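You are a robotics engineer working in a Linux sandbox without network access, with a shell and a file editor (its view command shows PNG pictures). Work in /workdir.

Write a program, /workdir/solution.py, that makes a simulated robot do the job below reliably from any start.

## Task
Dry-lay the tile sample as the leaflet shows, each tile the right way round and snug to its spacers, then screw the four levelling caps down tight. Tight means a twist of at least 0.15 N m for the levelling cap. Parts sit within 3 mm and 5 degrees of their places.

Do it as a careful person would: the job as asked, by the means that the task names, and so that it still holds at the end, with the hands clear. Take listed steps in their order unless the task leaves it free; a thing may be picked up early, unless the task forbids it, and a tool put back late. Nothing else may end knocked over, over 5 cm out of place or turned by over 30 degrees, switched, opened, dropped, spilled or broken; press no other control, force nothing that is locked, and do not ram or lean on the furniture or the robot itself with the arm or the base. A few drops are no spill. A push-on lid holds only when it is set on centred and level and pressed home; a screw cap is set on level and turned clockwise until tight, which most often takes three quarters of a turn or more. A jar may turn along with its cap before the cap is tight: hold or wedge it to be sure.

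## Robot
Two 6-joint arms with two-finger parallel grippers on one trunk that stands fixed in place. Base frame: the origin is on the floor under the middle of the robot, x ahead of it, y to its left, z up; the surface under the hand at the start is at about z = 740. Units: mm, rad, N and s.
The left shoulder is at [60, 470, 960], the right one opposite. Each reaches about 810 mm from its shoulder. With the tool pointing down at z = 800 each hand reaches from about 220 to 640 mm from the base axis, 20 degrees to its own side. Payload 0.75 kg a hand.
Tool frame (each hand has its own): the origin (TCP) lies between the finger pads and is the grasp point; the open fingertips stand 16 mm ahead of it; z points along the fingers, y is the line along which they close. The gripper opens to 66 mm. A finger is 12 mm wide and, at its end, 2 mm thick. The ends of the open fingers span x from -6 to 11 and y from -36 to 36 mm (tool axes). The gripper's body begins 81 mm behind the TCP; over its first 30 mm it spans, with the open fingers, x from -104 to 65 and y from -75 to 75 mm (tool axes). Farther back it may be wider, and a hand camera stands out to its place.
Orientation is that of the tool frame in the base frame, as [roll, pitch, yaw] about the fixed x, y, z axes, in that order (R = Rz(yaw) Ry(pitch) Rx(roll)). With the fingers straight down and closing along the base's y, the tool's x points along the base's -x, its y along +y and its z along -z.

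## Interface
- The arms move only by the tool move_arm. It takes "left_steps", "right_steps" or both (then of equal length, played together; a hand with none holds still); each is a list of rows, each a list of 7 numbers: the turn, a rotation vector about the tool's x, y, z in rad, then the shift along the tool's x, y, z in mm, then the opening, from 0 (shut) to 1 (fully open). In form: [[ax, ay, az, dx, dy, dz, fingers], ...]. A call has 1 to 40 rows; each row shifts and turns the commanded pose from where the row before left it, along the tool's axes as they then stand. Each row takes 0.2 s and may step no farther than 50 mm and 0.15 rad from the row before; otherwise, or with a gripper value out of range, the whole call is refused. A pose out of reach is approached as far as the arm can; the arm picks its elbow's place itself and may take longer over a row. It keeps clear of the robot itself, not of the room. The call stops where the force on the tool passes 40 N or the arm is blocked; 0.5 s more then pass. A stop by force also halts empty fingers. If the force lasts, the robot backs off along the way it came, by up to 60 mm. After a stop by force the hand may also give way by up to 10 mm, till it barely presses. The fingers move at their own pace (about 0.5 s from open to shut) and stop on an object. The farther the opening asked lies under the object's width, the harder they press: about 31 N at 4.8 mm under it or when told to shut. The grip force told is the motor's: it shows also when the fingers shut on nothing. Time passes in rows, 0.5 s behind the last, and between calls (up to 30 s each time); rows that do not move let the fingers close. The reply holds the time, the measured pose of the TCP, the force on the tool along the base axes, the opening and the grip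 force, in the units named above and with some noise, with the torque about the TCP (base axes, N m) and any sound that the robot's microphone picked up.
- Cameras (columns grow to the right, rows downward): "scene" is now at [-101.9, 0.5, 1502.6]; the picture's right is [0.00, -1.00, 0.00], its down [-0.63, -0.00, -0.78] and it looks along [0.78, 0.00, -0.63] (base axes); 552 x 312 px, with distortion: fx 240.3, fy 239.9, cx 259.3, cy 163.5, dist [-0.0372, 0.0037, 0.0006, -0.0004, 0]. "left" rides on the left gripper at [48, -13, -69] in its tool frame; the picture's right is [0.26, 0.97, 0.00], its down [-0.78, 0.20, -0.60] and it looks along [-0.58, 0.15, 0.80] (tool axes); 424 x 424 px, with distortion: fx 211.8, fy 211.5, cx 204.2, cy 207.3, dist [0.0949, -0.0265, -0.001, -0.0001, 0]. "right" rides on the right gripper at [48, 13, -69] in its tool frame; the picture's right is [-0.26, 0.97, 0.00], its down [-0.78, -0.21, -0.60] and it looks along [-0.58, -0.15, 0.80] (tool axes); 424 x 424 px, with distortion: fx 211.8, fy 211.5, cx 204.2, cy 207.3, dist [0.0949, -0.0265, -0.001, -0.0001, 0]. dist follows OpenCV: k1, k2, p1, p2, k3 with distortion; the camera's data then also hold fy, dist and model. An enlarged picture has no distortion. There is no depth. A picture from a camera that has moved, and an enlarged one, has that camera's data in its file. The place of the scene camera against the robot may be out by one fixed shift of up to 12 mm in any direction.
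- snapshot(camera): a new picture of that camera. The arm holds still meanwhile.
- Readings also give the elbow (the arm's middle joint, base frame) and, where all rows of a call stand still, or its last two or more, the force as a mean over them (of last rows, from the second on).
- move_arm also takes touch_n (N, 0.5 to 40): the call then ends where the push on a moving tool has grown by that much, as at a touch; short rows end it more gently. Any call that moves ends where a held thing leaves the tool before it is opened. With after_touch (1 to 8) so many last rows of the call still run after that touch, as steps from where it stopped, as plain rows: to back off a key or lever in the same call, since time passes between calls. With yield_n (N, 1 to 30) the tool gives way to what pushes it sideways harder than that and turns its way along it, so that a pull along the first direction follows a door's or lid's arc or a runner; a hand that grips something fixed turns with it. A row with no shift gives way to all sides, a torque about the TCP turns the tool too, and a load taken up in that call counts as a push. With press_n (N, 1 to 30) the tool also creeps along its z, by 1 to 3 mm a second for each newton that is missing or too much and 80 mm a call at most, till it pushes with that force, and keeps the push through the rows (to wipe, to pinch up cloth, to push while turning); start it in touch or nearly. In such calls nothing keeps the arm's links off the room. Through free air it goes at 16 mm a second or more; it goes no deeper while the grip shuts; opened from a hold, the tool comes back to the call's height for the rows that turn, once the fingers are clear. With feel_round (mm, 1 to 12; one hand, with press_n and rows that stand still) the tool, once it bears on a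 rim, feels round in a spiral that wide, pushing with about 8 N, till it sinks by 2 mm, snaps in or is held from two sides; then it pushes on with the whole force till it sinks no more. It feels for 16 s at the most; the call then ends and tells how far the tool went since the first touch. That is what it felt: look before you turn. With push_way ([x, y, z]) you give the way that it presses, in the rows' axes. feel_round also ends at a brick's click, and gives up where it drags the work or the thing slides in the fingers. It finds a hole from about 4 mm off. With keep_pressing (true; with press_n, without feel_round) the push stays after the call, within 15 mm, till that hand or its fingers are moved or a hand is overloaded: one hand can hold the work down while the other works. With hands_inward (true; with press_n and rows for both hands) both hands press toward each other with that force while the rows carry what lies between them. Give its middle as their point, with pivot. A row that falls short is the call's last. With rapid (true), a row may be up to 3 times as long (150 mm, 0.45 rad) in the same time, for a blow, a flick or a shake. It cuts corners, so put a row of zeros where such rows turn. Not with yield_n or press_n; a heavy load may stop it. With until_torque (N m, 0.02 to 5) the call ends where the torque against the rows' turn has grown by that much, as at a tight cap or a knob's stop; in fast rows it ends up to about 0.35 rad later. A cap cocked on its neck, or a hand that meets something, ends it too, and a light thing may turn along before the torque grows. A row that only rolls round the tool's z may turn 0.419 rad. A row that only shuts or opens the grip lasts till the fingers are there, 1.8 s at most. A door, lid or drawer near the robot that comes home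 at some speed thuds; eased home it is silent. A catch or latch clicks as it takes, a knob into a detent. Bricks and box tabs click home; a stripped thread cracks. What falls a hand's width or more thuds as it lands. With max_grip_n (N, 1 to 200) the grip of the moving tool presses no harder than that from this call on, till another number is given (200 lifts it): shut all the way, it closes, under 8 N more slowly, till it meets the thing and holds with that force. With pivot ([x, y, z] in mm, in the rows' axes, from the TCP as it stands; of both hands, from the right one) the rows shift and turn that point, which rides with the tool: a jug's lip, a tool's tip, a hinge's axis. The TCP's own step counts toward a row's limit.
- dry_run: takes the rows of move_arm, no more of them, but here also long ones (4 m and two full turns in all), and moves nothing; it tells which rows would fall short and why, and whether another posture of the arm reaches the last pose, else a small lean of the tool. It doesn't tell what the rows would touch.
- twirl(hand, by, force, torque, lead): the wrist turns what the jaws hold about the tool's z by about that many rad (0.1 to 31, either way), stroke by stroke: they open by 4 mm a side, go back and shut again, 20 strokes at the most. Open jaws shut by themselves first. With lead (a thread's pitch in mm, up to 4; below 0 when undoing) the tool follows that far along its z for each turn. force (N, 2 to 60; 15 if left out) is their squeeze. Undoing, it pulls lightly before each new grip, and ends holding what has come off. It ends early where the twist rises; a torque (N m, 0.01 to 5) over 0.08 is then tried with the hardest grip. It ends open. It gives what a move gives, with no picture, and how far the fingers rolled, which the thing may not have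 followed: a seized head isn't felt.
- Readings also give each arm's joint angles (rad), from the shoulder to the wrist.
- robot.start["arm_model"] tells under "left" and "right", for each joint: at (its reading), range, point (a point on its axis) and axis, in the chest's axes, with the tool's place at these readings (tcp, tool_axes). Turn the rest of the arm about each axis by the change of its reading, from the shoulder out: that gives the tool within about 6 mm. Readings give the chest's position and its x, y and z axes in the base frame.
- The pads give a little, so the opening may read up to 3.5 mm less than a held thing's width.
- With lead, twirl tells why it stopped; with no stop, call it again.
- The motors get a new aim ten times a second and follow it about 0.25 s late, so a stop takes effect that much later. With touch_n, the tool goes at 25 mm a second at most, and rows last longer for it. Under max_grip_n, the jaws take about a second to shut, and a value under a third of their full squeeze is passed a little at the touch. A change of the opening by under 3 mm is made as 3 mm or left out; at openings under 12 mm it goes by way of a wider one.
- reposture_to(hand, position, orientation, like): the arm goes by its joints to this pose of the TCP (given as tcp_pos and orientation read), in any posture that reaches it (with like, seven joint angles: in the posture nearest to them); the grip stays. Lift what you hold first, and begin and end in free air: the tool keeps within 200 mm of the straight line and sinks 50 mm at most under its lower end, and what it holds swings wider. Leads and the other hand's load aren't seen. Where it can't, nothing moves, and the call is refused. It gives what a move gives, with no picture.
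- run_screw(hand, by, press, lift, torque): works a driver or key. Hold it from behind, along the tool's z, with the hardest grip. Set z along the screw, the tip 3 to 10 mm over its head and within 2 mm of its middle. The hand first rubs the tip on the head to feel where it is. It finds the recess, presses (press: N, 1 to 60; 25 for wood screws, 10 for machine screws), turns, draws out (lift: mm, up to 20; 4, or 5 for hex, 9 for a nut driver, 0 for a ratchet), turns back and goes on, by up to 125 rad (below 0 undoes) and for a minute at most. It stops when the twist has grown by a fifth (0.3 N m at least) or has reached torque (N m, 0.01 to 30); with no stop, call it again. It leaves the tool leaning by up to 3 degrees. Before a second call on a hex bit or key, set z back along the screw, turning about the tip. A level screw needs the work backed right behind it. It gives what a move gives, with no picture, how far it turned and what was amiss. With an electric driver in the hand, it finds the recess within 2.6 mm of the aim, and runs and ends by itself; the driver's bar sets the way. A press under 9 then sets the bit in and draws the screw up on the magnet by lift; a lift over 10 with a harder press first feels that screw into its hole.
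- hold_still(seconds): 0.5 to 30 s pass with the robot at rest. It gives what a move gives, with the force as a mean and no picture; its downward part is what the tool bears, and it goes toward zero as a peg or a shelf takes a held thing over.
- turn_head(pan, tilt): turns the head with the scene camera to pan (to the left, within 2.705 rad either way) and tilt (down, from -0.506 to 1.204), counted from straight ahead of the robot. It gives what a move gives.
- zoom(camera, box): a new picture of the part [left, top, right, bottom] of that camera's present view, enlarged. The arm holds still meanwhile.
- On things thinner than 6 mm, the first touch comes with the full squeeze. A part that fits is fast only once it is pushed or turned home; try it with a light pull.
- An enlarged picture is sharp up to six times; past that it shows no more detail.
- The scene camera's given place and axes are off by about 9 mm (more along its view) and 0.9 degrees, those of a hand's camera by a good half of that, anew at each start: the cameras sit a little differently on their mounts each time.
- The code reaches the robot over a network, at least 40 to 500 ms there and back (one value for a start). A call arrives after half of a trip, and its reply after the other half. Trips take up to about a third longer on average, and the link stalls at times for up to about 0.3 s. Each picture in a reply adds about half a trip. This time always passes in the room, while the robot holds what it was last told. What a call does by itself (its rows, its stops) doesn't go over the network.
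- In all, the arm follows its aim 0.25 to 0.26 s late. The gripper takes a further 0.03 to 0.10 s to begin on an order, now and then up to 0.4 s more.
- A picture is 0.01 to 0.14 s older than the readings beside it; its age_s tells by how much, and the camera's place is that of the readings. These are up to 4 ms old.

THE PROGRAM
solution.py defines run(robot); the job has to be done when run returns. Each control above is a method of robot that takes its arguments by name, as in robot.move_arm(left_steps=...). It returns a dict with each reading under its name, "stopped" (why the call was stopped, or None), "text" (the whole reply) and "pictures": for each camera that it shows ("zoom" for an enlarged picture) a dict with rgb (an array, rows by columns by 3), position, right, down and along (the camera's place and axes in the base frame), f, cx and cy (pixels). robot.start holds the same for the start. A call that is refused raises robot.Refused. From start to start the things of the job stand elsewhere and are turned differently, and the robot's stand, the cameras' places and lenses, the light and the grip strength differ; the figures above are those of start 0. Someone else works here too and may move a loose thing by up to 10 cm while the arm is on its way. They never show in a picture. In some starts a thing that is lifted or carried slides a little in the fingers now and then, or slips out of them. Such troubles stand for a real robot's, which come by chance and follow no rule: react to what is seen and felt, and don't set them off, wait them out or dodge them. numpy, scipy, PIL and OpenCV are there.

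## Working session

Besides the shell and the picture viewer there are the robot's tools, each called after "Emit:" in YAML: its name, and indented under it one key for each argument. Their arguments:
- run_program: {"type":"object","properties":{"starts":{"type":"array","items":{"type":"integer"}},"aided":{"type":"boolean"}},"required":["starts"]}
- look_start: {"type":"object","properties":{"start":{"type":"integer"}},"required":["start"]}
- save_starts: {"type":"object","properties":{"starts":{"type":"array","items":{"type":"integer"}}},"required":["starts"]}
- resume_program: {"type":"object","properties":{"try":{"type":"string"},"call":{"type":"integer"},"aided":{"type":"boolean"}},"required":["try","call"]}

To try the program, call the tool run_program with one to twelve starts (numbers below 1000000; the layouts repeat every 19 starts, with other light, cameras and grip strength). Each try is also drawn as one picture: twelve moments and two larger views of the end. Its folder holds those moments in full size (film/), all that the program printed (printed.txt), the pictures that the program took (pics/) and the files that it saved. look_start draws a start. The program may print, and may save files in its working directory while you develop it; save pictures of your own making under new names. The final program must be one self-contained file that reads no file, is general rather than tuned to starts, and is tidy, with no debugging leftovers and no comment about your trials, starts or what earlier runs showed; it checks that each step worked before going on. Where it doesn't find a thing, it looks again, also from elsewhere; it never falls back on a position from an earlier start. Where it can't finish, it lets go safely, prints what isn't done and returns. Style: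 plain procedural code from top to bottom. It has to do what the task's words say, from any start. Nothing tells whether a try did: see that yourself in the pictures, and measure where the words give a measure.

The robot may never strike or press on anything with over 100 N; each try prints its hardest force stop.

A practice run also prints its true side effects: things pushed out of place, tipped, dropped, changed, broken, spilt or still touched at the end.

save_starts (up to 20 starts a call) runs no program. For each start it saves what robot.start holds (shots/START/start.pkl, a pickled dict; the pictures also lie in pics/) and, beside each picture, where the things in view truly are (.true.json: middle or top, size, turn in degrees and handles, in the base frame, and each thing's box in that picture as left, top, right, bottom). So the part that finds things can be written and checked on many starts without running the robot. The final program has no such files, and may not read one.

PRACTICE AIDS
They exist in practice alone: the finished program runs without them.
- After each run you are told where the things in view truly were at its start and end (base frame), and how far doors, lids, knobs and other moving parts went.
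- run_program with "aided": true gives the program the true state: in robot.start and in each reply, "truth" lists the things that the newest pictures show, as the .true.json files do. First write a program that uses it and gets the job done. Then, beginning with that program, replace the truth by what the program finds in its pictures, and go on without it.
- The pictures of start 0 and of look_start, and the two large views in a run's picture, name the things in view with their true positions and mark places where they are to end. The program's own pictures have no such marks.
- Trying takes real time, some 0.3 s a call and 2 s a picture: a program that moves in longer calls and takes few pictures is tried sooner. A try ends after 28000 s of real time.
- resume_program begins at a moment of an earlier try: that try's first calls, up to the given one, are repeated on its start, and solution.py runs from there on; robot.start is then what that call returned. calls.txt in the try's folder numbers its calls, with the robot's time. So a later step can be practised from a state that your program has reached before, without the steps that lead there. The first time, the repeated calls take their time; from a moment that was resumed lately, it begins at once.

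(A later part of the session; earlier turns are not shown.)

```bash
cd /workdir && cat src/c_arm.py src/d_look.py
```

```text
# ---------------------------------------------------------------- moving an arm

# An arm's error model: joint offsets, camera shift and turn, shift of the base, bending of three joints.
MODEL_SPREAD = np.r_[np.array([1.5, 1, 1, 3, 3, 3]) * DEG, [4] * 3, [0.45 * DEG] * 3, 20, 20, 4, [0.15 * DEG] * 3]
JOINT_RANGE = np.array([[-170, -100, 15, -170, 3, -173], [170, 69.9, 175, 170, 125, 173]]) * DEG
STIFFNESS = np.array([69, 216, 150, 30, 37, 10]) * 1000.0


class Trouble(Exception):
    """A step did not work out."""


def reading_of(reply, hand):
    return pose(Rotation.from_euler("xyz", reply[hand + "_orientation"]).as_matrix(), reply[hand + "_tcp_pos"])


def new_arm(robot, hand):
    read = reading_of(robot.start, hand)
    mount = inv(read) @ given_camera(robot.start["pictures"][hand])
    return {"robot": robot, "hand": hand, "read": read, "aim": read, "mounts": [mount], "mount": mount.copy(),
            "plain view": robot.start["pictures"][hand],
            "width": robot.start[hand + "_grip_width"], "opening": FULL_OPEN, "reply": robot.start,
            "model": np.zeros(len(MODEL_SPREAD)), "views": [], "way": np.zeros(6), "sag": np.zeros(6), "held": None}


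def joint_errors(model, q):
    fore = np.sin(q[1] + q[2])
    tool = np.sin(q[1] + q[2] + q[4])
    return model[:6] + np.array([0, model[15] * 3 * (np.sin(q[1] + ELBOW_SET) - 0.8), model[16] * (2 * fore + tool - 2.3),
                                 0, model[17] * 2 * (tool - 0.3), 0])


def true_pose(arm, read=None, model=None):
    """Where the tool truly is at a reading."""
    model = arm["model"] if model is None else model
    q = joints_for(arm["hand"], arm["read"] if read is None else read)
    return shift(*model[12:15]) @ forward(arm["hand"], q + joint_errors(model, q))


def joints_to_read(arm, M):
    """What the joints read when the tool truly is at M."""
    q = joints_for(arm["hand"], shift(*-arm["model"][12:15]) @ M)
    return q - joint_errors(arm["model"], q)


def can_reach(arm, M, spare=0.0):
    if not 240 < norm(wrist_of(M) - arm["model"][12:15] - shoulder(arm["hand"])) < WRIST_REACH - spare:
        return False
    q = joints_to_read(arm, M) / DEG
    return q[1] < 69 and abs(q[3]) < 80 and 12 < q[4] < 118 and abs(q[5]) < 166


def lead(arm, q, way):
    """How far the command has to lie beyond the joints to make them move the given ways against friction."""
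    out = norm(forward(arm["hand"], q)[:2, 3] - shoulder(arm["hand"])[:2])
    friction = np.array([0.25, 0.1 + 0.0012 * out, 0.42, 0.15, 0.1, 0.2]) * DEG
    return arm["sag"] + np.array([0, -0.0024 * (out - 370) * DEG, 0, 0, 0, 0]) + way * friction


def aim_for(arm, command):
    """The pose to command for these joint angles; a command beyond a joint's range would be lost track of."""
    return forward(arm["hand"], np.clip(command, *JOINT_RANGE))


def take_reply(arm, reply):
    hand = arm["hand"]
    arm.update(reply=reply, read=reading_of(reply, hand), width=reply[hand + "_grip_width"])
    if reply["stopped"]:
        arm.update(aim=arm["read"], way=np.zeros(6))
    return reply["stopped"]


def send(arm, aims, still=0, **options):
    """Commands a series of poses, as the motors read them; gives the reason if the arm was stopped."""
    rows, last = [], arm["aim"]
    for aim in aims:
        step = difference(last, aim)
        n = int(np.ceil(max(norm(step[:3]) / 48, norm(step[3:]) / 0.145, 1e-3)))
        for k in range(n):
            turned = nudge(step * k / n)[:3, :3]
            rows.append([*(step[3:] / n), *(turned.T @ step[:3] / n), arm["opening"] / FULL_OPEN])
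        last = aim
    rows += [[0, 0, 0, 0, 0, 0, arm["opening"] / FULL_OPEN]] * still
    arm["aim"] = last
    for k in range(0, len(rows), 40):
        steps = {arm["hand"] + "_steps": [[float(v) for v in row] for row in rows[k:k + 40]]}
        stopped = take_reply(arm, arm["robot"].move_arm(**steps, **options))
        if stopped:
            note("stopped", arm["hand"], stopped)  #DEV
            return stopped
    return None


def follow(arm, poses, still=0, wrench=None, **options):
    """Takes the tool through true poses, one a row, while its tip exerts a wrench (N, N mm; base axes)."""
    start = turning = joints_for(arm["hand"], arm["read"])
    aims = []
    for M in poses:
        q = joints_to_read(arm, M)
        moving = abs(q - turning) > 0.05 * DEG
        arm["way"] = np.where(moving, np.sign(q - turning), arm["way"])
        turning = np.where(moving, q, turning)
        command = q + lead(arm, q, arm["way"])
        if wrench is not None:
            command += jacobian(arm["hand"], q).T @ wrench / STIFFNESS
        aims.append(aim_for(arm, command))
    stopped = send(arm, aims, still, **options)
    if not stopped and wrench is None and still:
        lag = q - joints_for(arm["hand"], arm["read"])
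        arm["sag"] += np.where((abs(q - start) > DEG) & (abs(lag) < 1.5 * DEG), 0.4 * lag, 0)
    return stopped


def eased(n):
    t = np.arange(1, n + 1) / n
    return 0.3 * t + 0.7 * t * t * (3 - 2 * t)


def straight(A, B, step=18.0, turn=0.08):
    """Poses that take the fingertips in a line from A to B."""
    a, b = apply(A, TIP), apply(B, TIP)
    spin = difference(A, B)[3:]
    n = int(np.ceil(max(norm(b - a) / step, norm(spin) / turn, 1e-3)))
    return [tool_at(a + t * (b - a), (A @ nudge(np.r_[0, 0, 0, t * spin]))[:3, :3]) for t in eased(n)]


def miss_of(arm, goal, point=TIP):
    """Shift of a tool point and turn, in base axes, that would bring the tool to the goal."""
    M = true_pose(arm)
    return np.r_[apply(goal, point) - apply(M, point), rotvec(goal[:3, :3] @ M[:3, :3].T)]


def settle(arm, goal, level=1.0, height=1.5, angle=0.8 * DEG, point=TIP, tries=8):
    """Trims the pose till it is within the tolerances, with as few of the stiff big joints as will do."""
    hand = arm["hand"]
    weights = 1 / np.array([level, level, height, angle, angle, angle])
    for attempt in range(tries + 1):
        miss = miss_of(arm, goal, point) * weights
        if max(norm(miss[:2]), abs(miss[2]), norm(miss[3:])) < 1:
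            note("  settled", attempt, miss[:3] / weights[:3], miss[3:] / weights[3:] / DEG)  #DEV
            return True
        if attempt == tries:
            break
        q = joints_for(hand, arm["read"])
        J = jacobian(hand, q, point) * weights[:, None]
        options = []
        for used in itertools.product((False, True), repeat=3):
            used = np.r_[used, [True] * 3]
            dq = np.zeros(6)
            dq[used] = np.linalg.solve(J[:, used].T @ J[:, used] + np.eye(used.sum()) * 300, J[:, used].T @ miss)
            scatter = np.where(dq * arm["way"] < 0, 0.14, 0.07) * DEG * used * norm(J, axis=0)
            options.append((norm(J @ dq - miss) ** 2 + norm(scatter[:3]) ** 2 * 0.6, dq))
        dq = min(options, key=lambda option: option[0])[1]
        moving = abs(dq) > 0.03 * DEG
        way = np.where(moving, np.sign(dq), arm["way"])
        command = joints_for(hand, arm["aim"]) + dq * moving + 0.8 * (lead(arm, q, way) - lead(arm, q, arm["way"]))
        if attempt:
            command += np.where(stuck & (way == arm["way"]) & moving, way * 0.08 * DEG, 0)
        arm["way"] = way
        if send(arm, [aim_for(arm, command)], still=2):
            return False
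        stuck = moving & ((joints_for(hand, arm["read"]) - q) * way < 0.35 * abs(dq))
    note("  not settled", miss[:3] / weights[:3], miss[3:] / weights[3:] / DEG)  #DEV
    return False


def go_to(arm, goal, step=18.0, still=2):
    """A straight move through free air."""
    if follow(arm, straight(true_pose(arm), goal, step), still):
        raise Trouble("the %s arm was stopped: %s" % (arm["hand"], arm["reply"]["stopped"]))
    note("  go", arm["hand"], apply(goal, TIP), "miss", miss_of(arm, goal)[:3])  #DEV


def set_fingers(arm, opening, still=3):
    arm["opening"] = float(np.clip(opening, 0, FULL_OPEN))
    send(arm, [], still)
    return arm["width"]


def swing(hand, A, B):
    """Poses from A to B that stay within reach and within the wrist's range, and keep a held thing level."""
    ends = []
    for M in (A, B):
        heading = np.arctan2(-M[0, 1], M[1, 1])
        lean = np.arctan2(M[:3, 2] @ rot_z(heading)[:, 0], -M[2, 2])
        w = wrist_of(M) - shoulder(hand)
        waist = np.arctan2(w[1], w[0])
        ends.append(np.r_[waist, np.hypot(w[0], w[1]), M[2, 3], wrap(heading - waist), lean,
                          rotvec(leaning(heading, lean).T @ M[:3, :3])])
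    change = ends[1] - ends[0]
    turn = max(abs(change[0] + change[3]) + abs(change[4]), 1.3 * abs(change[3]))
    poses = []
    for t in eased(int(np.ceil(max(norm(B[:3, 3] - A[:3, 3]) / 24, turn / 0.1, 2)))):
        waist, out, z, heading, lean, *rest = ends[0] + t * change
        R = leaning(waist + heading, lean) @ nudge(np.r_[0, 0, 0, rest])[:3, :3]
        height = z - HAND * R[2, 2] - shoulder(hand)[2]
        out = min(out, np.sqrt((WRIST_REACH + 2) ** 2 - height ** 2))
        poses.append(pose(R, shoulder(hand) + rot_z(waist) @ (out, 0, height) + HAND * R[:, 2]))
    return poses


# ---------------------------------------------------------------- keeping clear

def finger_outline(width, side, depth=66.0):
    """Points on the surface of one wedge-shaped finger, in the tool's frame."""
    back = np.arange(0, depth, 4.0)
    half, thick = TIP_HALF_WIDTH + 0.36 * back, 2 + 0.36 * back
    return np.vstack([np.c_[TIP[0] + u * half, side * (width / 2 + v * thick), TIP[2] - back]
                      for u, v in ((-1, 0), (-1, 1), (1, 0), (1, 1), (1, 0.5), (0, 0), (0, 1))])


@functools.lru_cache(maxsize=64)
def hand_balls(hand, width):
    """The hand as balls (x, y, z, radius) in the tool's frame: fingers, camera, bracket, wrist and rail."""
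    fingers = np.vstack([finger_outline(width, side) for side in (-1, 1)])
    balls = [(54, 14 * SIDE[hand], -77, 17), (40, 8 * SIDE[hand], -85, 8), (-80, 0, -130, 36), (0, 0, -170, 50)]
    balls += [(x, y, -92, 14) for x in (-12, 24) for y in range(-66, 67, 22)]
    balls += [(x, side * (width / 2 + y), -58, 12) for x in (-10, 22) for y in (8, 18) for side in (-1, 1)]
    return np.vstack([np.c_[fingers, np.zeros(len(fingers))], balls])


@functools.lru_cache(maxsize=4)
def part_balls(kind):
    """The lower outline of a part as balls in its own frame."""
    if kind == "cap":
        a = np.arange(12) * np.pi / 6
        return np.c_[FLANGE_RADIUS * np.cos(a), FLANGE_RADIUS * np.sin(a), 0 * a - CAP_HEIGHT, 0 * a]
    steps = np.linspace(-TILE_HALF, TILE_HALF, 9)
    return np.array([(x, y, -TILE_THICK, 0) for x in steps for y in steps])


def moved_balls(M, balls):
    return np.c_[apply(M, balls[:, :3]), balls[:, 3]]


def prism(M, half_x, half_y, rounding=0.0):
    return M[0, 3], M[1, 3], M[2, 3], yaw_of(M), half_x, half_y, rounding


def spacers(job):
    prisms = []
    for k in range(4):
        M = job["board"] @ flat(0, 0, 0, k * QUARTER) @ shift(PITCH / 2, PITCH / 2, 0)
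        low = M @ shift(0, 0, -5)
        prisms += [prism(M @ shift(0, 0, POST_TOP), 0, 0, POST_RADIUS), prism(low, SPACER_ARM, 1.5), prism(low, 1.5, SPACER_ARM)]
    return prisms


def part_prisms(part):
    M = part["pose"]
    if part["kind"] == "cap":
        return [prism(M, 0, 0, CAP_RADIUS), prism(M @ shift(0, 0, FLANGE_HEIGHT - CAP_HEIGHT), 0, 0, FLANGE_RADIUS)]
    return [prism(M, TILE_HALF, TILE_HALF)]


def obstacles(job, without=None, above=0.0):
    """All that stands higher than a level, as upright prisms: top centre, yaw, half sizes and rounding."""
    board = job["board"]
    prisms = spacers(job) + [prism(board, TILE_HALF, TILE_HALF), prism(board @ shift(0, 0, -TILE_THICK), BOARD_HALF, BOARD_HALF)]
    for part in job["parts"]:
        if part is not without:
            prisms += part_prisms(part)
    return np.array([p for p in prisms if p[2] > above + 5])


def distances(balls, prisms):
    """Level distance and height of each ball's centre from each prism."""
    dx, dy = balls[:, None, 0] - prisms[:, 0], balls[:, None, 1] - prisms[:, 1]
    c, s = np.cos(prisms[:, 3]), np.sin(prisms[:, 3])
    x, y = abs(c * dx + s * dy) - prisms[:, 4], abs(c * dy - s * dx) - prisms[:, 5]
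    level = np.hypot(np.maximum(x, 0), np.maximum(y, 0)) + np.minimum(np.maximum(x, y), 0) - prisms[:, 6]
    return level, balls[:, None, 2] - prisms[:, 2]


def clearance(balls, prisms):
    level, above = distances(balls, prisms)
    gap = np.hypot(np.maximum(level, 0), np.maximum(above, 0)) + np.minimum(np.maximum(level, above), 0)
    return (gap - balls[:, None, 3]).min()


def rise_needed(balls, prisms, beside, over):
    level, above = distances(balls, prisms)
    return np.where(level - balls[:, None, 3] < beside, over + balls[:, None, 3] - above, -1e3).max()


def travel(job, arm, goal, still=2):
    """Takes the hand, with what it holds, up, across and down to the goal, clear of all that stands about."""
    start = true_pose(arm)
    balls = hand_balls(arm["hand"], arm["width"])
    held = arm["held"]
    if held:
        balls = np.vstack([balls, moved_balls(held["in_tool"], part_balls(held["kind"]))])
    prisms = np.vstack([obstacles(job, held), prism(shift(0, 0, TABLE_Z + CAP_HEIGHT - 6), 5e3, 5e3)])
    across = [start] + swing(arm["hand"], start, goal)
    lifts = np.array([max(0.0, rise_needed(moved_balls(M, balls), prisms, 22, 14 if held else 24)) for M in across])
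    heights = np.array([M[2, 3] for M in across]) + lifts
    heights = np.minimum(np.maximum.accumulate(heights), np.maximum.accumulate(heights[::-1])[::-1])
    heights = np.max([np.r_[heights[1:], heights[-1]], heights, np.r_[heights[0], heights[:-1]]], axis=0)
    across = [shift(0, 0, z - M[2, 3]) @ M for M, z in zip(across, heights)]
    path = straight(start, across[0], 14) + across[1:] + straight(across[-1], goal, 14)
    if follow(arm, path, still):
        raise Trouble("the %s arm was stopped: %s" % (arm["hand"], arm["reply"]["stopped"]))
    note("  travel", arm["hand"], apply(goal, TIP), "miss", miss_of(arm, goal)[:3], "rows", len(path))  #DEV


def park(job, arm):
    """Takes the hand out of the head camera's view of the table and out of the other hand's way."""
    goal = pose(leaning(0.0, 0.0), (310, -470 * SIDE[arm["hand"]], 960))
    if norm(true_pose(arm)[:3, 3] - goal[:3, 3]) > 60:
        travel(job, arm, goal, still=0)


# ---------------------------------------------------------------- looking

def box_around(pic, camera, middle, half, aspect):
    """The pixel box of a camera's plain picture that holds a ball about a point."""
    P = apply(inv(camera), middle)
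    rows, columns = pic["rgb"].shape[:2]
    high = min(half * pic["f"] / max(P[2], 30.0), rows / 2)
    wide = min(high * aspect, columns / 2)
    u, v = np.clip(project(pic, P), (wide, high), (columns - wide, rows - high))
    return [int(u - wide), int(v - high), int(u + wide), int(v + high)]


def hand_picture(arm, middle=None, half=60.0):
    """A picture of a hand's camera, enlarged about a point if one is given, and the camera's true pose."""
    robot, hand = arm["robot"], arm["hand"]
    in_tool = nudge(arm["model"][6:12]) @ arm["mount"]
    if middle is None:
        pic = robot.snapshot(camera=hand)["pictures"][hand]
    else:
        box = box_around(arm["plain view"], true_pose(arm) @ in_tool, middle, half, 1.0)
        pic = robot.zoom(camera=hand, box=box)["pictures"]["zoom"]
    pic = dict(pic, read=given_camera(pic) @ inv(arm["mount"]), in_tool=in_tool)
    pic["hidden"] = np.zeros(pic["rgb"].shape[:2], np.uint8)
    for side in (-1, 1):
        P = apply(inv(in_tool), finger_outline(arm["width"], side))
        hull = cv2.convexHull(project(pic, P[P[:, 2] > 8]).clip(-3000, 3000).astype(np.int32))
        cv2.fillConvexPoly(pic["hidden"], hull, 1)
    return pic, true_pose(arm, pic["read"]) @ in_tool


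def head_picture(job, middle, half):
    """An enlarged picture of the head camera about a point, and the camera's true pose."""
    robot = job["robot"]
    box = box_around(job["head view"], job["head fix"] @ given_camera(job["head view"]), middle, half, 1.75)
    pic = robot.zoom(camera="scene", box=box)["pictures"]["zoom"]
    return pic, job["head fix"] @ given_camera(pic)


def find_board(job):
    """Finds the board with the head camera, and corrects that camera's pose by it."""
    robot = job["robot"]
    for pan, tilt in ((0.0, 0.82), (0.15, 0.7), (-0.15, 0.95)):
        robot.turn_head(pan=pan, tilt=tilt)
        robot.hold_still(seconds=0.5)
        job["head view"] = robot.snapshot(camera="scene")["pictures"]["scene"]
        job["head fix"] = np.eye(4)
        pic, camera = head_picture(job, (500, 0, FACE_Z), 230)
        for guess in tile_candidates(pic, camera, "centre", (500, 0, FACE_Z), (200, 300), np.arange(-40, 45, 8) * DEG, 3):
            pic, camera = head_picture(job, guess[:3, 3], 135)
            guess = fit_part(pic, camera, "centre", guess, (10, 10, 5, 0.01, 0.01, 0.1))[0]
            seen, share, _ = fit_part(pic, camera, "centre", guess, (20, 20, 15, 0.03, 0.03, 0.1))
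            note("board", seen[:3, 3], yaw_of(seen) / DEG, share)  #DEV
            if share > 0.45:
                ray = seen[:3, 3] - camera[:3, 3]
                job["board"] = flat(*(seen[:2, 3] + 0.6 * ray[:2] / ray[2] * (FACE_Z - seen[2, 3])), FACE_Z, yaw_of(seen))
                job["head fix"] = job["board"] @ inv(seen)
                return
    raise Trouble("the board was not found")


def refit_model(arm):
    """Fits the arm's error model to all its views of the board."""
    def misses(x):
        model = x * MODEL_SPREAD
        in_tool = nudge(model[6:12]) @ arm["mount"]
        return np.concatenate([x] + [
            weight @ difference(board, true_pose(arm, given @ inv(arm["mount"]), model) @ in_tool @ seen)
            for given, seen, board, weight in arm["views"]])

    result = least_squares(misses, arm["model"] / MODEL_SPREAD, loss="soft_l1", f_scale=2.0, max_nfev=15)
    arm["model"] = result.x * MODEL_SPREAD
    return np.sqrt(np.mean(result.fun[len(MODEL_SPREAD):] ** 2))


def view_board(job, arm, doubt):
    """Measures the board from where the hand is and adds that view to the arm's; doubt is in mm."""
    pic, camera = hand_picture(arm)
    board = job["board"]
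    turn = doubt / 250
    guesses = [board]
    if doubt > 4:
        yaws = yaw_of(board) + np.arange(-12, 13, 4) * DEG
        guesses = tile_candidates(pic, camera, "centre", board[:3, 3], (2 * doubt + 10,) * 2, yaws, 2)
    for guess in guesses:
        spread = (doubt, doubt, doubt, turn, turn, turn)
        if doubt > 4:
            middle = MARKS["centre"][norm(MARKS["centre"][:, :2], axis=1) < PITCH]
            guess = fit_marks(pic, camera, guess, middle, spread, (7, 4, 2.5))[0]
        seen, share, covariance = fit_part(pic, camera, "centre", guess, np.multiply(spread, 3), 8 if doubt > 4 else 4)
        note("  view", round(share, 2), difference(board, seen) * [1, 1, 1, 57, 57, 57], np.sqrt(np.diag(covariance)) * [1, 1, 1, 57, 57, 57])  #DEV
        if share > 0.4:
            covariance = covariance + np.diag(np.r_[[0.2] * 3, [0.07 * DEG] * 3] ** 2)
            arm["mounts"].append(inv(arm["read"]) @ given_camera(pic))
            arm["mount"][:3, 3] = np.median([M[:3, 3] for M in arm["mounts"]], axis=0)
            arm["views"].append((given_camera(pic), inv(camera) @ seen, board, np.linalg.cholesky(inv(covariance)).T))
            return True
    return False


def calibrate(job, arm):
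    """Looks at the board from several postures to learn where the hand and its camera truly are."""
    hand, middle = arm["hand"], job["board"][:3, 3]
    toward = bearing(hand, middle)
    fit = np.inf
    postures = ((0, 15, 170), (-45, 10, 150), (45, 10, 150), (0, 35, 130), (-35, 32, 140), (35, 32, 140),
                (0, -5, 190), (-70, 0, 170), (70, 0, 170), (-20, 22, 200), (20, 22, 120), (0, 25, 160))
    for heading, lean, height in postures:
        R = leaning(toward + heading * DEG * SIDE[hand], lean * DEG)
        camera_at = arm["mount"][:3, 3]
        for back in range(60, 260, 10):
            eye = middle + (0, 0, height) - rot_z(toward + 0.6 * heading * DEG * SIDE[hand])[:, 0] * back
            goal = tool_at(eye, R, camera_at)
            if can_reach(arm, goal, 12):
                break
        else:
            continue
        goal[2, 3] = max(goal[2, 3], FACE_Z + 75)
        travel(job, arm, goal, still=4)
        if view_board(job, arm, (20, 12, 8, 5)[len(arm["views"])] if len(arm["views"]) < 4 else 4):
            fit = refit_model(arm)
        if len(arm["views"]) >= 8 and fit < 1.5:
            break
    note("model", hand, round(fit, 2), arm["model"][:6] / DEG, arm["model"][6:9], arm["model"][9:12] / DEG, arm["model"][12:15], arm["model"][15:] / DEG)  #DEV
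    if len(arm["views"]) < 5 or fit > 3:
        raise Trouble("the %s hand's camera could not make out the board" % hand)


def good_fit(kind, share):
    return share > (0.42 if kind == "cap" else 0.62)


def measure(pic, camera, kind, guess, doubt, tilt=0.02):
    """The pose of a part that is expected within some mm of a guess, or None if it is not seen there."""
    spread = (doubt, doubt, 3, tilt, tilt, 0 if kind == "cap" else 0.1)
    M, share, _ = fit_part(pic, camera, kind, guess, spread, doubt + 2)
    if share < (0.55 if kind == "cap" else 0.85):
        if kind == "cap":
            guesses = [guess @ shift(*(doubt * rot_z(k * QUARTER)[:, 0])) for k in range(4)]
        else:
            yaws = yaw_of(guess) + np.arange(-15, 16, 5) * DEG
            guesses = tile_candidates(pic, camera, kind, guess[:3, 3], (doubt + 6,) * 2, yaws, 2)
        fits = [fit_part(pic, camera, kind, other, spread, 5)[:2] for other in guesses]
        M, share = max(fits + [(M, share)], key=lambda fit: fit[1])
    note("  measure", kind, "share %.2f" % share, difference(guess, M) * [1, 1, 1, 57, 57, 57])  #DEV
    return M if good_fit(kind, share) else None


def look_at(arm, kind, guess, doubt, tilt=0.02):
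    """Measures a part with a hand's camera."""
    middle = guess[:3, 3] - (0, 0, CAP_HEIGHT / 2) if kind == "cap" else None
    return measure(*hand_picture(arm, middle, 40 + doubt), kind, guess, doubt, tilt)


def board_in(job, pic, camera):
    """Where a hand's picture shows the board; the arm's small errors shift it as they shift all else."""
    B, share, _ = fit_part(pic, camera, "centre", job["board"], (1.5, 1.5, 1.5, 0.008, 0.008, 0.008), 3)
    note("  board", "share %.2f" % share, difference(job["board"], B) * [1, 1, 1, 57, 57, 57])  #DEV
    return B if share > 0.15 else job["board"]


def levelled(M):
    return flat(*M[:3, 3], yaw_of(M))


def height_of(kind):
    return CAP_HEIGHT if kind == "cap" else TILE_THICK


def place_of(job, kind, k):
    """Where the k-th part of a kind belongs."""
    at = (PITCH / 2, PITCH / 2, CAP_HEIGHT) if kind == "cap" else (*HOME[kind], 0)
    return job["board"] @ flat(0, 0, 0, k * QUARTER) @ shift(*at)


def offset_of(place, M):
    """How far a pose is off a place, in the place's axes: x, y and yaw."""
    D = inv(place) @ M
    return np.array([D[0, 3], D[1, 3], yaw_of(D)])


def parts_in(job, pic, camera, middle, half, ground):
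    """The tiles and caps that a picture shows about a point, standing on the table or on the board."""
    found = []
    for kind in ("edge", "corner", "cap"):
        level = np.r_[middle[:2], ground + height_of(kind)]
        if kind == "cap":
            guesses = cap_candidates(pic, camera, level, half, 10)
        else:
            guesses = tile_candidates(pic, camera, kind, level, half, np.arange(0, 360, 10) * DEG, 9, 2.0)
        for guess in guesses:
            M, share, _ = fit_part(pic, camera, kind, guess, (6, 6, 0, 0, 0, 0 if kind == "cap" else 0.15))
            on_board = abs(offset_of(job["board"], M)[:2]).max() < BOARD_HALF
            if 0.3 < share < 0.8 and on_board == (ground > TABLE_Z): note("  cand", kind, M[:3, 3], round(yaw_of(M) / DEG, 1), round(share, 2))  #DEV
            if good_fit(kind, share) and on_board == (ground > TABLE_Z):
                found.append({"kind": kind, "pose": M, "share": share, "place": None})
    return found


def part_at(job, kind, k):
    return next((part for part in job["parts"] if part["kind"] == kind and part["place"] == k), None)


def note_places(job):
    """Notes for each place the tile that lies in it, or by it and turned so that it can be slid in."""
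    pairs = []
    for part, k in itertools.product(job["parts"], range(4)):
        if part["kind"] != "cap" and part["pose"][2, 3] > FACE_Z - 5:
            x, y, yaw = offset_of(place_of(job, part["kind"], k), part["pose"])
            if abs(yaw) < 30 * DEG and x > -6 and (y > -6 or part["kind"] == "edge"):
                pairs.append((np.hypot(x, y), part, k))
    for _, part, k in sorted(pairs, key=lambda pair: pair[0]):
        if part_at(job, part["kind"], k) is None:
            part["place"] = k


def survey(job):
    """Clears the head camera's view and finds all parts anew."""
    for arm in job["arms"].values():
        park(job, arm)
    job["robot"].hold_still(seconds=0.5)
    centre = job["board"][:3, 3]
    pic, camera = head_picture(job, centre, 140)
    seen, share, _ = fit_part(pic, camera, "centre", job["board"], (2, 2, 2, 0.005, 0.005, 0.005), 4)
    note("  head board", "share %.2f" % share, difference(job["board"], seen) * [1, 1, 1, 57, 57, 57])  #DEV
    if share > 0.4:
        camera = job["board"] @ inv(seen) @ camera
    found = parts_in(job, pic, camera, centre, (BOARD_HALF, BOARD_HALF), BOARD_Z)
    for side in (-1, 1):
        middle = centre + (20, side * 280, -10)
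        found += parts_in(job, *head_picture(job, middle, 185), middle, (290, 300), TABLE_Z)
    job["parts"] = [part for part in job["parts"] if part["kind"] == "cap" and part["place"] is not None]
    for part in sorted(found, key=lambda part: -part["share"]):
        if all(norm(part["pose"][:2, 3] - other["pose"][:2, 3]) > 30 for other in job["parts"]):
            job["parts"].append(part)
    note_places(job)
    note("survey", len(job["parts"]), *["%s%d(%.1f %.1f %.1f)" % (p["kind"][0], p["place"], *(offset_of(place_of(job, p["kind"], p["place"]), p["pose"]) * [1, 1, 57.3])) for p in job["parts"] if p["place"] is not None and p["kind"] != "cap"])  #DEV
```

```bash
cd /workdir && cat src/e_plan.py src/f_carry.py src/g_slide.py src/z_main.py
```

```text
# ---------------------------------------------------------------- planning

GRIP = np.array([4.4, 0.0, 9.0])
LOW_TIP, HIGH_TIP = TIP + (TIP_HALF_WIDTH, 0, 0), TIP - (TIP_HALF_WIDTH, 0, 0)
LEANS = (6, 15, 23, 30, 35, 40)
RELAY_COST = 20.0
OPEN_TO_TAKE = {"edge": FULL_OPEN, "corner": FULL_OPEN, "cap": 54.0}
OPEN_TO_LEAVE = {"edge": 63.0, "corner": 63.0, "cap": 46.0}


def grip_of(kind, turn, lean, along, raised):
    """A part's pose in the tool's frame when it is held by its sides."""
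    G = tool_at(along * rot_z(turn)[:, 0], leaning(turn, lean), GRIP)
    G[2, 3] += (9.5 if kind == "cap" else 3.5) + raised - height_of(kind) - apply(G, [LOW_TIP, HIGH_TIP])[:, 2].min()
    return inv(G)


def grips_for(kind):
    """All grips on a part, each with its cost."""
    if kind == "cap":
        choices = [0], LEANS + (45, 50), (0, -4), (0, 6)
    else:
        choices = range(4), LEANS, (0, -16, 16), (0, 4)
    return [(8 * (lean / 40) ** 4 + min(abs(along), 4) + 1.5 * raised, grip_of(kind, k * QUARTER, lean * DEG, along, raised))
            for k, lean, along, raised in itertools.product(*choices)]


def strain(arm, G):
    """How awkward a tool pose is for an arm; infinite where it is out of reach."""
    if not can_reach(arm, G):
        return np.inf
    q = joints_to_read(arm, G) / DEG
    return (max(0, q[1] - 60) / 3 + 2 * max(0, q[1] - 66) + max(0, 40 - q[2]) / 4
            + (q[3] / 50) ** 2 + max(0, abs(q[4] - 62) - 30) / 5 + (q[5] / 90) ** 2)


def hand_cost(job, arm, G, opening, prisms):
    """The strain of a tool pose, and more where the hand has little room or comes near the leaflet behind the board."""
    cost = strain(arm, G)
    if cost < np.inf:
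        balls = moved_balls(G, hand_balls(arm["hand"], opening))
        room = clearance(balls, prisms)
        cost += np.inf if room < 2 else 3 * max(0, 6 - room)
        cost += max(0, (balls[:, 0] + balls[:, 3]).max() - job["board"][0, 3] - BOARD_HALF - 10) / 3
    return cost


def around(job, part, M):
    """What stands in the way of a part at pose M."""
    return obstacles(job, part, M[2, 3] - height_of(part["kind"]))


def way_to_hold(job, arm, part, M, grip, opening):
    """The cost of holding a part at M with a grip, and the part's pose; a cap may be held from any side."""
    poses = [M] if part["kind"] != "cap" else [
        flat(*M[:3, 3], bearing(arm["hand"], M[:3, 3]) + turn * DEG) for turn in range(-90, 91, 15)]
    prisms = around(job, part, M)
    return min(((hand_cost(job, arm, P @ inv(grip), opening, prisms), P) for P in poses), key=lambda way: way[0])


def landings(job, kind, k):
    """Free poses on the board from which a tile can be slid to its place, cheapest first."""
    place = place_of(job, kind, k)
    prisms = obstacles(job, above=BOARD_Z)
    outs = (4.5, 8, 11, 15, 20, 26, 33, 40, 46)
    found = []
    for x, y in itertools.product(outs, outs) if kind == "corner" else itertools.product(outs[3:], range(-96, 97, 6)):
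        for yaw in (0, -8, 8, -16, 16, -24, 24):
            M = place @ flat(x, y, 0, yaw * DEG)
            balls = moved_balls(M, part_balls(kind))
            if clearance(balls, prisms) > 2.9 and balls[:, 0].max() < job["board"][0, 3] + BOARD_HALF + 4:
                found.append((0.6 * np.hypot(x, y) + 1.5 * abs(yaw), M))
    return sorted(found, key=lambda landing: landing[0])


def tile_endings(job, kind, k):
    """The good ways to set a tile down by its place: cost, arm, grip and pose."""
    prisms = obstacles(job, above=BOARD_Z)
    spots = landings(job, kind, k)
    endings = []
    for arm in job["arms"].values():
        for grip_cost, grip in grips_for(kind):
            best, to_tool = (np.inf, None), inv(grip)
            for cost, M in spots:
                if cost > best[0]:
                    break
                best = min(best, (cost + hand_cost(job, arm, M @ to_tool, OPEN_TO_LEAVE[kind], prisms), M), key=lambda way: way[0])
            if best[0] < np.inf:
                endings.append((grip_cost + best[0], arm, grip, best[1]))
    return sorted(endings, key=lambda ending: ending[0])


def stroke_for(job, arm, cap, top, grip):
    """The widest range of headings, from high to low, through which a hand can turn a cap; with its cost."""
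    prisms = obstacles(job, cap)
    prisms = prisms[np.hypot(prisms[:, 0] - top[0], prisms[:, 1] - top[1]) > CAP_RADIUS]
    headings = bearing(arm["hand"], top) + np.arange(60, -61, -5) * DEG
    costs = [hand_cost(job, arm, flat(*top, heading) @ inv(grip), OPEN_TO_LEAVE["cap"], prisms) for heading in headings]
    return min(((np.mean(costs[i:j + 1]) + 1200 / (5 * (j - i)), headings[i], headings[j])
                for i in range(len(headings)) for j in range(i + 4, min(i + 19, len(headings)))), key=lambda stroke: stroke[0])


def cap_endings(job, k):
    """The good ways to put a cap on a post: cost, arm, grip and pose."""
    top = place_of(job, "cap", k)[:3, 3]
    endings = []
    for arm in job["arms"].values():
        for grip_cost, grip in grips_for("cap"):
            cost, first, last = stroke_for(job, arm, None, top, grip)
            if cost < np.inf:
                endings.append((grip_cost + cost, arm, grip, flat(*top, (first + last) / 2)))
    return sorted(endings, key=lambda ending: ending[0])


def free_spots(job, part):
    """Places on the table with room for a part, nearest to it first."""
    board = job["board"]
    prisms = obstacles(job, part, TABLE_Z)
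    spots = [apply(board, (x, y, TABLE_Z + height_of(part["kind"]) - FACE_Z))
             for x in range(-170, 101, 30) for y in range(-360, 361, 30)]
    need = FLANGE_RADIUS + 12 if part["kind"] == "cap" else TILE_HALF + 8
    spots = [spot for spot in spots if distances(np.r_[spot, 0][None], prisms)[0].min() > need]
    return sorted(spots, key=lambda spot: norm(spot - part["pose"][:3, 3]))


def takings(job, part):
    """The ways to take a part where it lies, cheapest first: cost, arm, grip and pose."""
    ways = []
    for arm in job["arms"].values():
        for grip_cost, grip in grips_for(part["kind"]):
            cost, M = way_to_hold(job, arm, part, part["pose"], grip, OPEN_TO_TAKE[part["kind"]])
            if cost < np.inf:
                ways.append((grip_cost + cost, arm, grip, M))
    return sorted(ways, key=lambda way: way[0])


def plan_relay(job, part, endings):
    """The cheapest move that lays a part on the table so that one of the endings can take it from there."""
    kind, best = part["kind"], (np.inf,)
    firsts = takings(job, part)
    good = 0
    for spot in free_spots(job, part) if firsts else []:
        before = best[0]
        prisms = around(job, part, shift(*spot))
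        for yaw in [0] if kind == "cap" else np.arange(0, 360, 15) * DEG + yaw_of(job["board"]):
            M = flat(*spot, yaw)
            if clearance(moved_balls(M, part_balls(kind)), prisms) < 8:
                continue
            then = min(cost + 1.5 * way_to_hold(job, arm, part, M, grip, OPEN_TO_TAKE[kind] + 4)[0] for cost, arm, grip, _ in endings)
            for cost, arm, grip, start in firsts:
                if then + cost >= best[0]:
                    break
                more, goal = way_to_hold(job, arm, part, M, grip, OPEN_TO_TAKE[kind])
                if then + cost + more < best[0]:
                    best = (then + cost + more, part, arm, grip, start, goal)
        good += before < np.inf
        if good > 8:
            break
    return best


def plan_move(job, kind, k):
    """The next move that brings a loose part to place k: part, arm, grip, its pose now and after; and whether it arrives."""
    loose = [part for part in job["parts"] if part["kind"] == kind and part["place"] is None]
    endings = cap_endings(job, k) if kind == "cap" else tile_endings(job, kind, k)
    if not loose or not endings:
        raise Trouble("no loose %s was found" % kind if endings else "its place is out of reach")
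    best = (np.inf,)
    for part in loose:
        for cost, arm, grip, goal in endings:
            more, start = way_to_hold(job, arm, part, part["pose"], grip, OPEN_TO_TAKE[kind])
            if cost + more < best[0]:
                best = (cost + more, part, arm, grip, start, goal)
    arrives = True
    if best[0] > endings[0][0] + RELAY_COST + 10:
        endings = [ending for ending in endings if ending[0] < endings[0][0] + 15][:8]
        hands = {ending[1]["hand"] for ending in endings}
        for part in sorted(loose, key=lambda part: min(norm(part["pose"][:3, 3] - shoulder(hand)) for hand in hands)):
            relay = plan_relay(job, part, endings)
            if relay[0] + RELAY_COST < best[0]:
                best, arrives = (relay[0] + RELAY_COST, *relay[1:]), False
            if best[0] < endings[0][0] + RELAY_COST + 20:
                break
    if best[0] == np.inf:
        raise Trouble("no %s lies where a hand can take it" % kind)
    note("plan", kind, k, "cost %.1f of %.1f" % (best[0], endings[0][0]), best[2]["hand"], "arrives" if arrives else "relay", best[4][:2, 3])  #DEV
    return (*best[1:], arrives)


def plan_press(job, tile, poses):
    """How to press two fingertips on a tile so as to slide it through the poses: arm, opening and grip."""
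    prisms = obstacles(job, tile, FACE_Z)
    M, best = poses[0], (np.inf,)
    for arm in job["arms"].values():
        for lean, turn, opening, along in itertools.product(LEANS[1:], (0, -12, 12, -24, 24), (50, 43, 36, 28), (0, -8, -16)):
            heading = bearing(arm["hand"], M[:3, 3]) + turn * DEG
            grip = inv(tool_at(M[:3, 3] + along * rot_z(heading)[:, 0], leaning(heading, lean * DEG), LOW_TIP)) @ M
            tips = apply(inv(grip), [LOW_TIP + (0, side * (opening / 2 + 1), 0) for side in (-1, 1)])
            cost = 8 * (lean / 40) ** 4 + abs(turn) / 6 + (50 - opening) / 2 - along / 1.5
            if cost < best[0] and abs(tips[:, :2]).max() < TILE_HALF - 4.5:
                cost += max(hand_cost(job, arm, P @ inv(grip), opening, prisms) for P in poses)
                if cost < best[0]:
                    best = (cost, arm, opening, grip)
                    info = (lean, turn, opening, along)  #DEV
    if best[0] == np.inf:
        raise Trouble("no hand can reach the tile to slide it")
    note("press plan", best[1]["hand"], info, "cost %.1f" % best[0])  #DEV
    return best[1:]


# ---------------------------------------------------------------- taking and leaving parts

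def holds(arm, kind):
    """Whether the shut fingers stand as wide as the part."""
    return arm["opening"] == 0 and -3.5 < arm["width"] - 2 * (CAP_RADIUS if kind == "cap" else TILE_HALF) < 1.5


def work_with(job, arm):
    for other in job["arms"].values():
        if other is not arm:
            park(job, other)


def rise(arm, height):
    go_to(arm, shift(0, 0, height) @ true_pose(arm), 8, still=0)


def take(job, arm, part, grip, start):
    """Looks at a part from above, takes it and lifts it."""
    kind = part["kind"]
    work_with(job, arm)
    arm["opening"] = OPEN_TO_TAKE[kind]
    travel(job, arm, shift(0, 0, 45) @ start @ inv(grip), still=3)
    seen = look_at(arm, kind, start, 5)
    if seen is None or norm(seen[:2, 3] - start[:2, 3]) > 9 or abs(offset_of(start, seen)[2]) > 8 * DEG:
        raise Trouble("the %s is no longer where it was seen" % kind)
    part["pose"] = levelled(seen)
    G = part["pose"] @ inv(grip)
    above = shift(0, 0, height_of(kind) + 2) @ G
    go_to(arm, above, 8)
    settle(arm, above, 1.2, 3.0, 1.2 * DEG)
    go_to(arm, G, 5)
    if abs(miss_of(arm, G)[2]) > 6:
        raise Trouble("the fingers did not get down beside the %s" % kind)
    settle(arm, G, 1.5, 1.2, 1.2 * DEG, tries=4)
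    set_fingers(arm, 0, 4)
    if not holds(arm, kind):
        raise Trouble("the fingers missed the %s" % kind)
    part["in_tool"] = inv(true_pose(arm)) @ part["pose"]
    part["in_tool"][1, 3] = 0
    part["from"], part["place"], arm["held"] = part["pose"], None, part
    rise(arm, 18)


def check_hold(arm, pic, camera):
    """Measures how the held part sits in the fingers now."""
    part = arm["held"]
    seen = measure(pic, camera, part["kind"], true_pose(arm) @ part["in_tool"], 4, 0.06)
    if not holds(arm, part["kind"]):
        raise Trouble("the %s slipped out of the fingers" % part["kind"])
    if seen is not None:
        part["in_tool"] = inv(true_pose(arm)) @ seen
    return seen is not None


def let_go(job, arm, pose_left):
    """Opens the fingers a little and lifts them off the part."""
    part = arm["held"]
    set_fingers(arm, OPEN_TO_LEAVE[part["kind"]], 2)
    part["pose"], arm["held"] = pose_left, None
    rise(arm, height_of(part["kind"]) + 6)


def put_down(job, arm, grip, goal):
    """Sets the held part down at a pose on the board or the table."""
    part = arm["held"]
    kind, ground = part["kind"], goal[2, 3] - height_of(part["kind"])
    G = goal @ inv(grip)
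    balls = np.vstack([moved_balls(G, hand_balls(arm["hand"], FULL_OPEN)), moved_balls(goal, part_balls(kind))])
    lift = shift(0, 0, max(14, rise_needed(balls, around(job, part, goal), 7, 6)))
    travel(job, arm, lift @ G, still=3)
    pic, camera = hand_picture(arm, (true_pose(arm) @ part["in_tool"])[:3, 3] - (0, 0, 14) if kind == "cap" else None, 45)
    check_hold(arm, pic, camera)
    held = levelled(G @ part["in_tool"])
    G = goal @ inv(flat(*held[:3, 3], yaw_of(goal)) if kind == "cap" else held) @ G
    G[2, 3] += max(-2.0, ground + 0.5 - apply(G, [LOW_TIP, HIGH_TIP])[:, 2].min())
    settle(arm, lift @ G, 1.2, 3.0, 0.7 * DEG)
    if follow(arm, straight(true_pose(arm), G, 4), 2, np.zeros(6)) or miss_of(arm, G)[2] < -6:
        raise Trouble("the %s did not get down" % kind)
    settle(arm, G, 3.0, 2.6, 1.5 * DEG, tries=2)
    let_go(job, arm, flat(*(true_pose(arm) @ part["in_tool"])[:2, 3], goal[2, 3], yaw_of(goal)))


# ---------------------------------------------------------------- sliding a tile home

PRESS_N, DRAG_FRICTION, FRICTION_RADIUS = 15.0, 0.40, 34.0
SPACER_TIP_X = 10.0 - TILE_HALF


def exert(arm, G, wrench, still=1):
    """Commands a true pose in which the fingertips exert a wrench."""
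    q = joints_to_read(arm, G)
    torques = jacobian(arm["hand"], q, LOW_TIP).T @ wrench
    if send(arm, [aim_for(arm, q + lead(arm, q, arm["way"]) + torques / STIFFNESS)], still):
        raise Trouble("the %s arm was stopped: %s" % (arm["hand"], arm["reply"]["stopped"]))


def set_ways(arm, G, onward):
    """Notes which way each joint has to turn from pose G onward."""
    dq = joints_to_read(arm, onward) - joints_to_read(arm, G)
    arm["way"] = np.where(abs(dq) > 0.04 * DEG, np.sign(dq), arm["way"])


def drag(arm, hold, goal, step=2.0):
    """Drags the pressed tile towards a pose till it is there or stuck."""
    to_tool = inv(hold["grip"])
    now = true_pose(arm) @ hold["grip"]
    origin, yaw = now[:2, 3].copy(), yaw_of(now)
    length, turn = norm(goal[:2, 3] - origin), wrap(yaw_of(goal) - yaw)
    along = (goal[:2, 3] - origin) / length
    across = np.array([-along[1], along[0]])
    J = jacobian(arm["hand"], joints_for(arm["hand"], arm["read"]), LOW_TIP)[:3]
    spring = inv(J / STIFFNESS @ J.T)[:2, :2]
    ahead = stuck = 0
    for _ in range(int(2 * length / step) + 10):
        done = (now[:2, 3] - origin) @ along
        if done > length - 0.8 or stuck > 6:
            break
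        ahead = min(max(ahead, done) + step, done + 4, length)
        xy = origin + along * ahead
        turn_due = np.clip(wrap(yaw + turn * min(1, 1.4 * ahead / length) - yaw_of(now)), -2.5 * DEG, 2.5 * DEG)
        way = np.r_[along + across * np.clip((xy - now[:2, 3]) @ across / 6, -0.6, 0.6), FRICTION_RADIUS * turn_due / 2.5]
        force = DRAG_FRICTION * PRESS_N * way / norm(way)
        target = flat(*xy, hold["z"], yaw_of(now) + 0.5 * turn_due)
        set_ways(arm, target @ to_tool, flat(*(xy + 2 * along), hold["z"], yaw_of(now) + turn_due) @ to_tool)
        hold["wrench"] = np.r_[force[:2] + hold["pull"], -PRESS_N, 0, 0, FRICTION_RADIUS * force[2]]
        exert(arm, target @ to_tool, hold["wrench"])
        before, now = now, true_pose(arm) @ hold["grip"]
        hold["pull"] += 0.6 * spring @ (xy - now[:2, 3])
        hold["pull"] *= min(1, 9 / norm(hold["pull"]))
        stuck = stuck + 1 if norm(now[:2, 3] - before[:2, 3]) < 0.3 else 0
        if TRACE: B = rot_z(bearing(arm["hand"], now[:3, 3])).T; note("     at", offset_of(hold["place"], now) * [1, 1, 57.3], "pull", B[:2, :2] @ hold["pull"], "F", B @ arm["reply"][arm["hand"] + "_force"], "M %.0f" % hold["wrench"][5])  #DEV
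    if stuck:
        hold["pull"] *= 0.3


def snugness(offset):
    """Under 1 where a tile is as snug as it should be."""
    return max(norm(offset[:2]) / 1.2, abs(offset[2]) / (1.6 * DEG))


def edge_goals(offset):
    """Where to drag an edge tile next. Its front corners have to pass between two spacer tips."""
    x, y, yaw = offset
    corners = apply(flat(x, y, 0, yaw), [(-TILE_HALF, side * TILE_HALF, 0) for side in (-1, 1)])
    depths, aside = SPACER_TIP_X - corners[:, 0], corners[:, 1].mean()
    if depths.min() > 1.5 and abs(aside) < 2.5:
        return [(-4, 0, 0)]
    if depths.max() > 2.5 and abs(aside) < 7 and abs(yaw) > 2.5 * DEG:
        return [(x - 2, y - aside + 3 * np.sign(yaw), yaw), (-4, 2 * np.sign(yaw), 0)]
    if abs(aside) < 1.2 and abs(yaw) < 3 * DEG and depths.max() < 1.5:
        return [(-4, y - aside, 0)]
    if depths.max() > -1.5:
        return [(x + depths.max() + 5, y, yaw / 2)]
    if abs(y) < 8 and abs(yaw) > 3 * DEG:
        return [(24, 0, 0)] if x < 19 else [(14, 0, 0)]
    return [(14, 0, 0)] if np.hypot(x - 14, y) > 4 else [(-4, 0, 0)]


def corner_goals(offset):
    """Where to drag a corner tile next. It has to come in clear of its neighbours, and square."""
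    x, y, yaw = offset
    clear = 4 + TILE_HALF * abs(np.sin(yaw))
    if min(x, y) < -1.5 or min(x, y) < 2 and max(x, y) > 6:
        return [(max(x, clear), max(y, clear), 0)]
    if max(x, y) > 10:
        return [(clear + 1, clear + 1, 0)]
    if abs(yaw) > 1.3 * DEG:
        return [(x + 7, y + 7, 0)]
    return [(-4, -4, 0)] if abs(x - y) < 2.5 else [(0, 0, 0), (-4, -4, 0)] if min(x, y) > 1.5 else [(x - 6 * x / max(x, y) - 1, y - 6 * y / max(x, y) - 1, 0)]


def slide_home(job, tile):
    """Presses two fingertips on a tile that lies by its place and slides it in, looking after each stretch."""
    kind, home = tile["kind"], place_of(job, tile["kind"], tile["place"])
    arm, opening, grip = plan_press(job, tile, [tile["pose"], home])
    work_with(job, arm)
    arm["opening"] = opening
    travel(job, arm, shift(0, 0, 14) @ tile["pose"] @ inv(grip), still=3)
    seen = look_at(arm, kind, tile["pose"], 5)
    if seen is None:
        raise Trouble("the tile is no longer by its place")
    tile["pose"] = levelled(seen)
    G = tile["pose"] @ inv(grip)
    settle(arm, shift(0, 0, 8) @ G, 2.0, 4.0, 1.0 * DEG, tries=3)
    follow(arm, straight(true_pose(arm), G, 3), 1, np.zeros(6))
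    hold = {"pull": np.zeros(2), "z": seen[2, 3], "wrench": np.array([0, 0, -PRESS_N, 0, 0, 0])}
    exert(arm, true_pose(arm), hold["wrench"])
    for stretch in range(12):
        pic, camera = hand_picture(arm)
        seen = measure(pic, camera, kind, tile["pose"], 4)
        if seen is None:
            break
        tile["pose"] = flat(*seen[:2, 3], hold["z"], yaw_of(seen))
        place = board_in(job, pic, camera) @ inv(job["board"]) @ home
        offset = offset_of(place, seen)
        hold["grip"], hold["place"] = inv(true_pose(arm)) @ tile["pose"], place
        slipped = norm((inv(grip) @ hold["grip"])[:2, 3])
        goals = (edge_goals if kind == "edge" else corner_goals)(offset)
        note("  slide", kind, tile["place"], offset * [1, 1, 57.3], "slipped %.1f" % slipped, np.array(goals) * [1, 1, 57.3] if snugness(offset) >= 1 else "snug")  #DEV
        if snugness(offset) < 1 or slipped > 7:
            break
        for x, y, yaw in goals:
            drag(arm, hold, place @ flat(x, y, 0, yaw))
        tile["pose"] = levelled(true_pose(arm) @ hold["grip"])
    G = true_pose(arm)
    for share in (0.5, 0.0):
        exert(arm, G, share * hold["wrench"] * (0.6, 0.6, 1, 0, 0, 0), 0)
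    rise(arm, 14)


# ---------------------------------------------------------------- the job

def far_first(job, kind):
    return sorted(range(4), key=lambda k: -round(place_of(job, kind, k)[0, 3] - job["board"][0, 3], -1) // 20)
```

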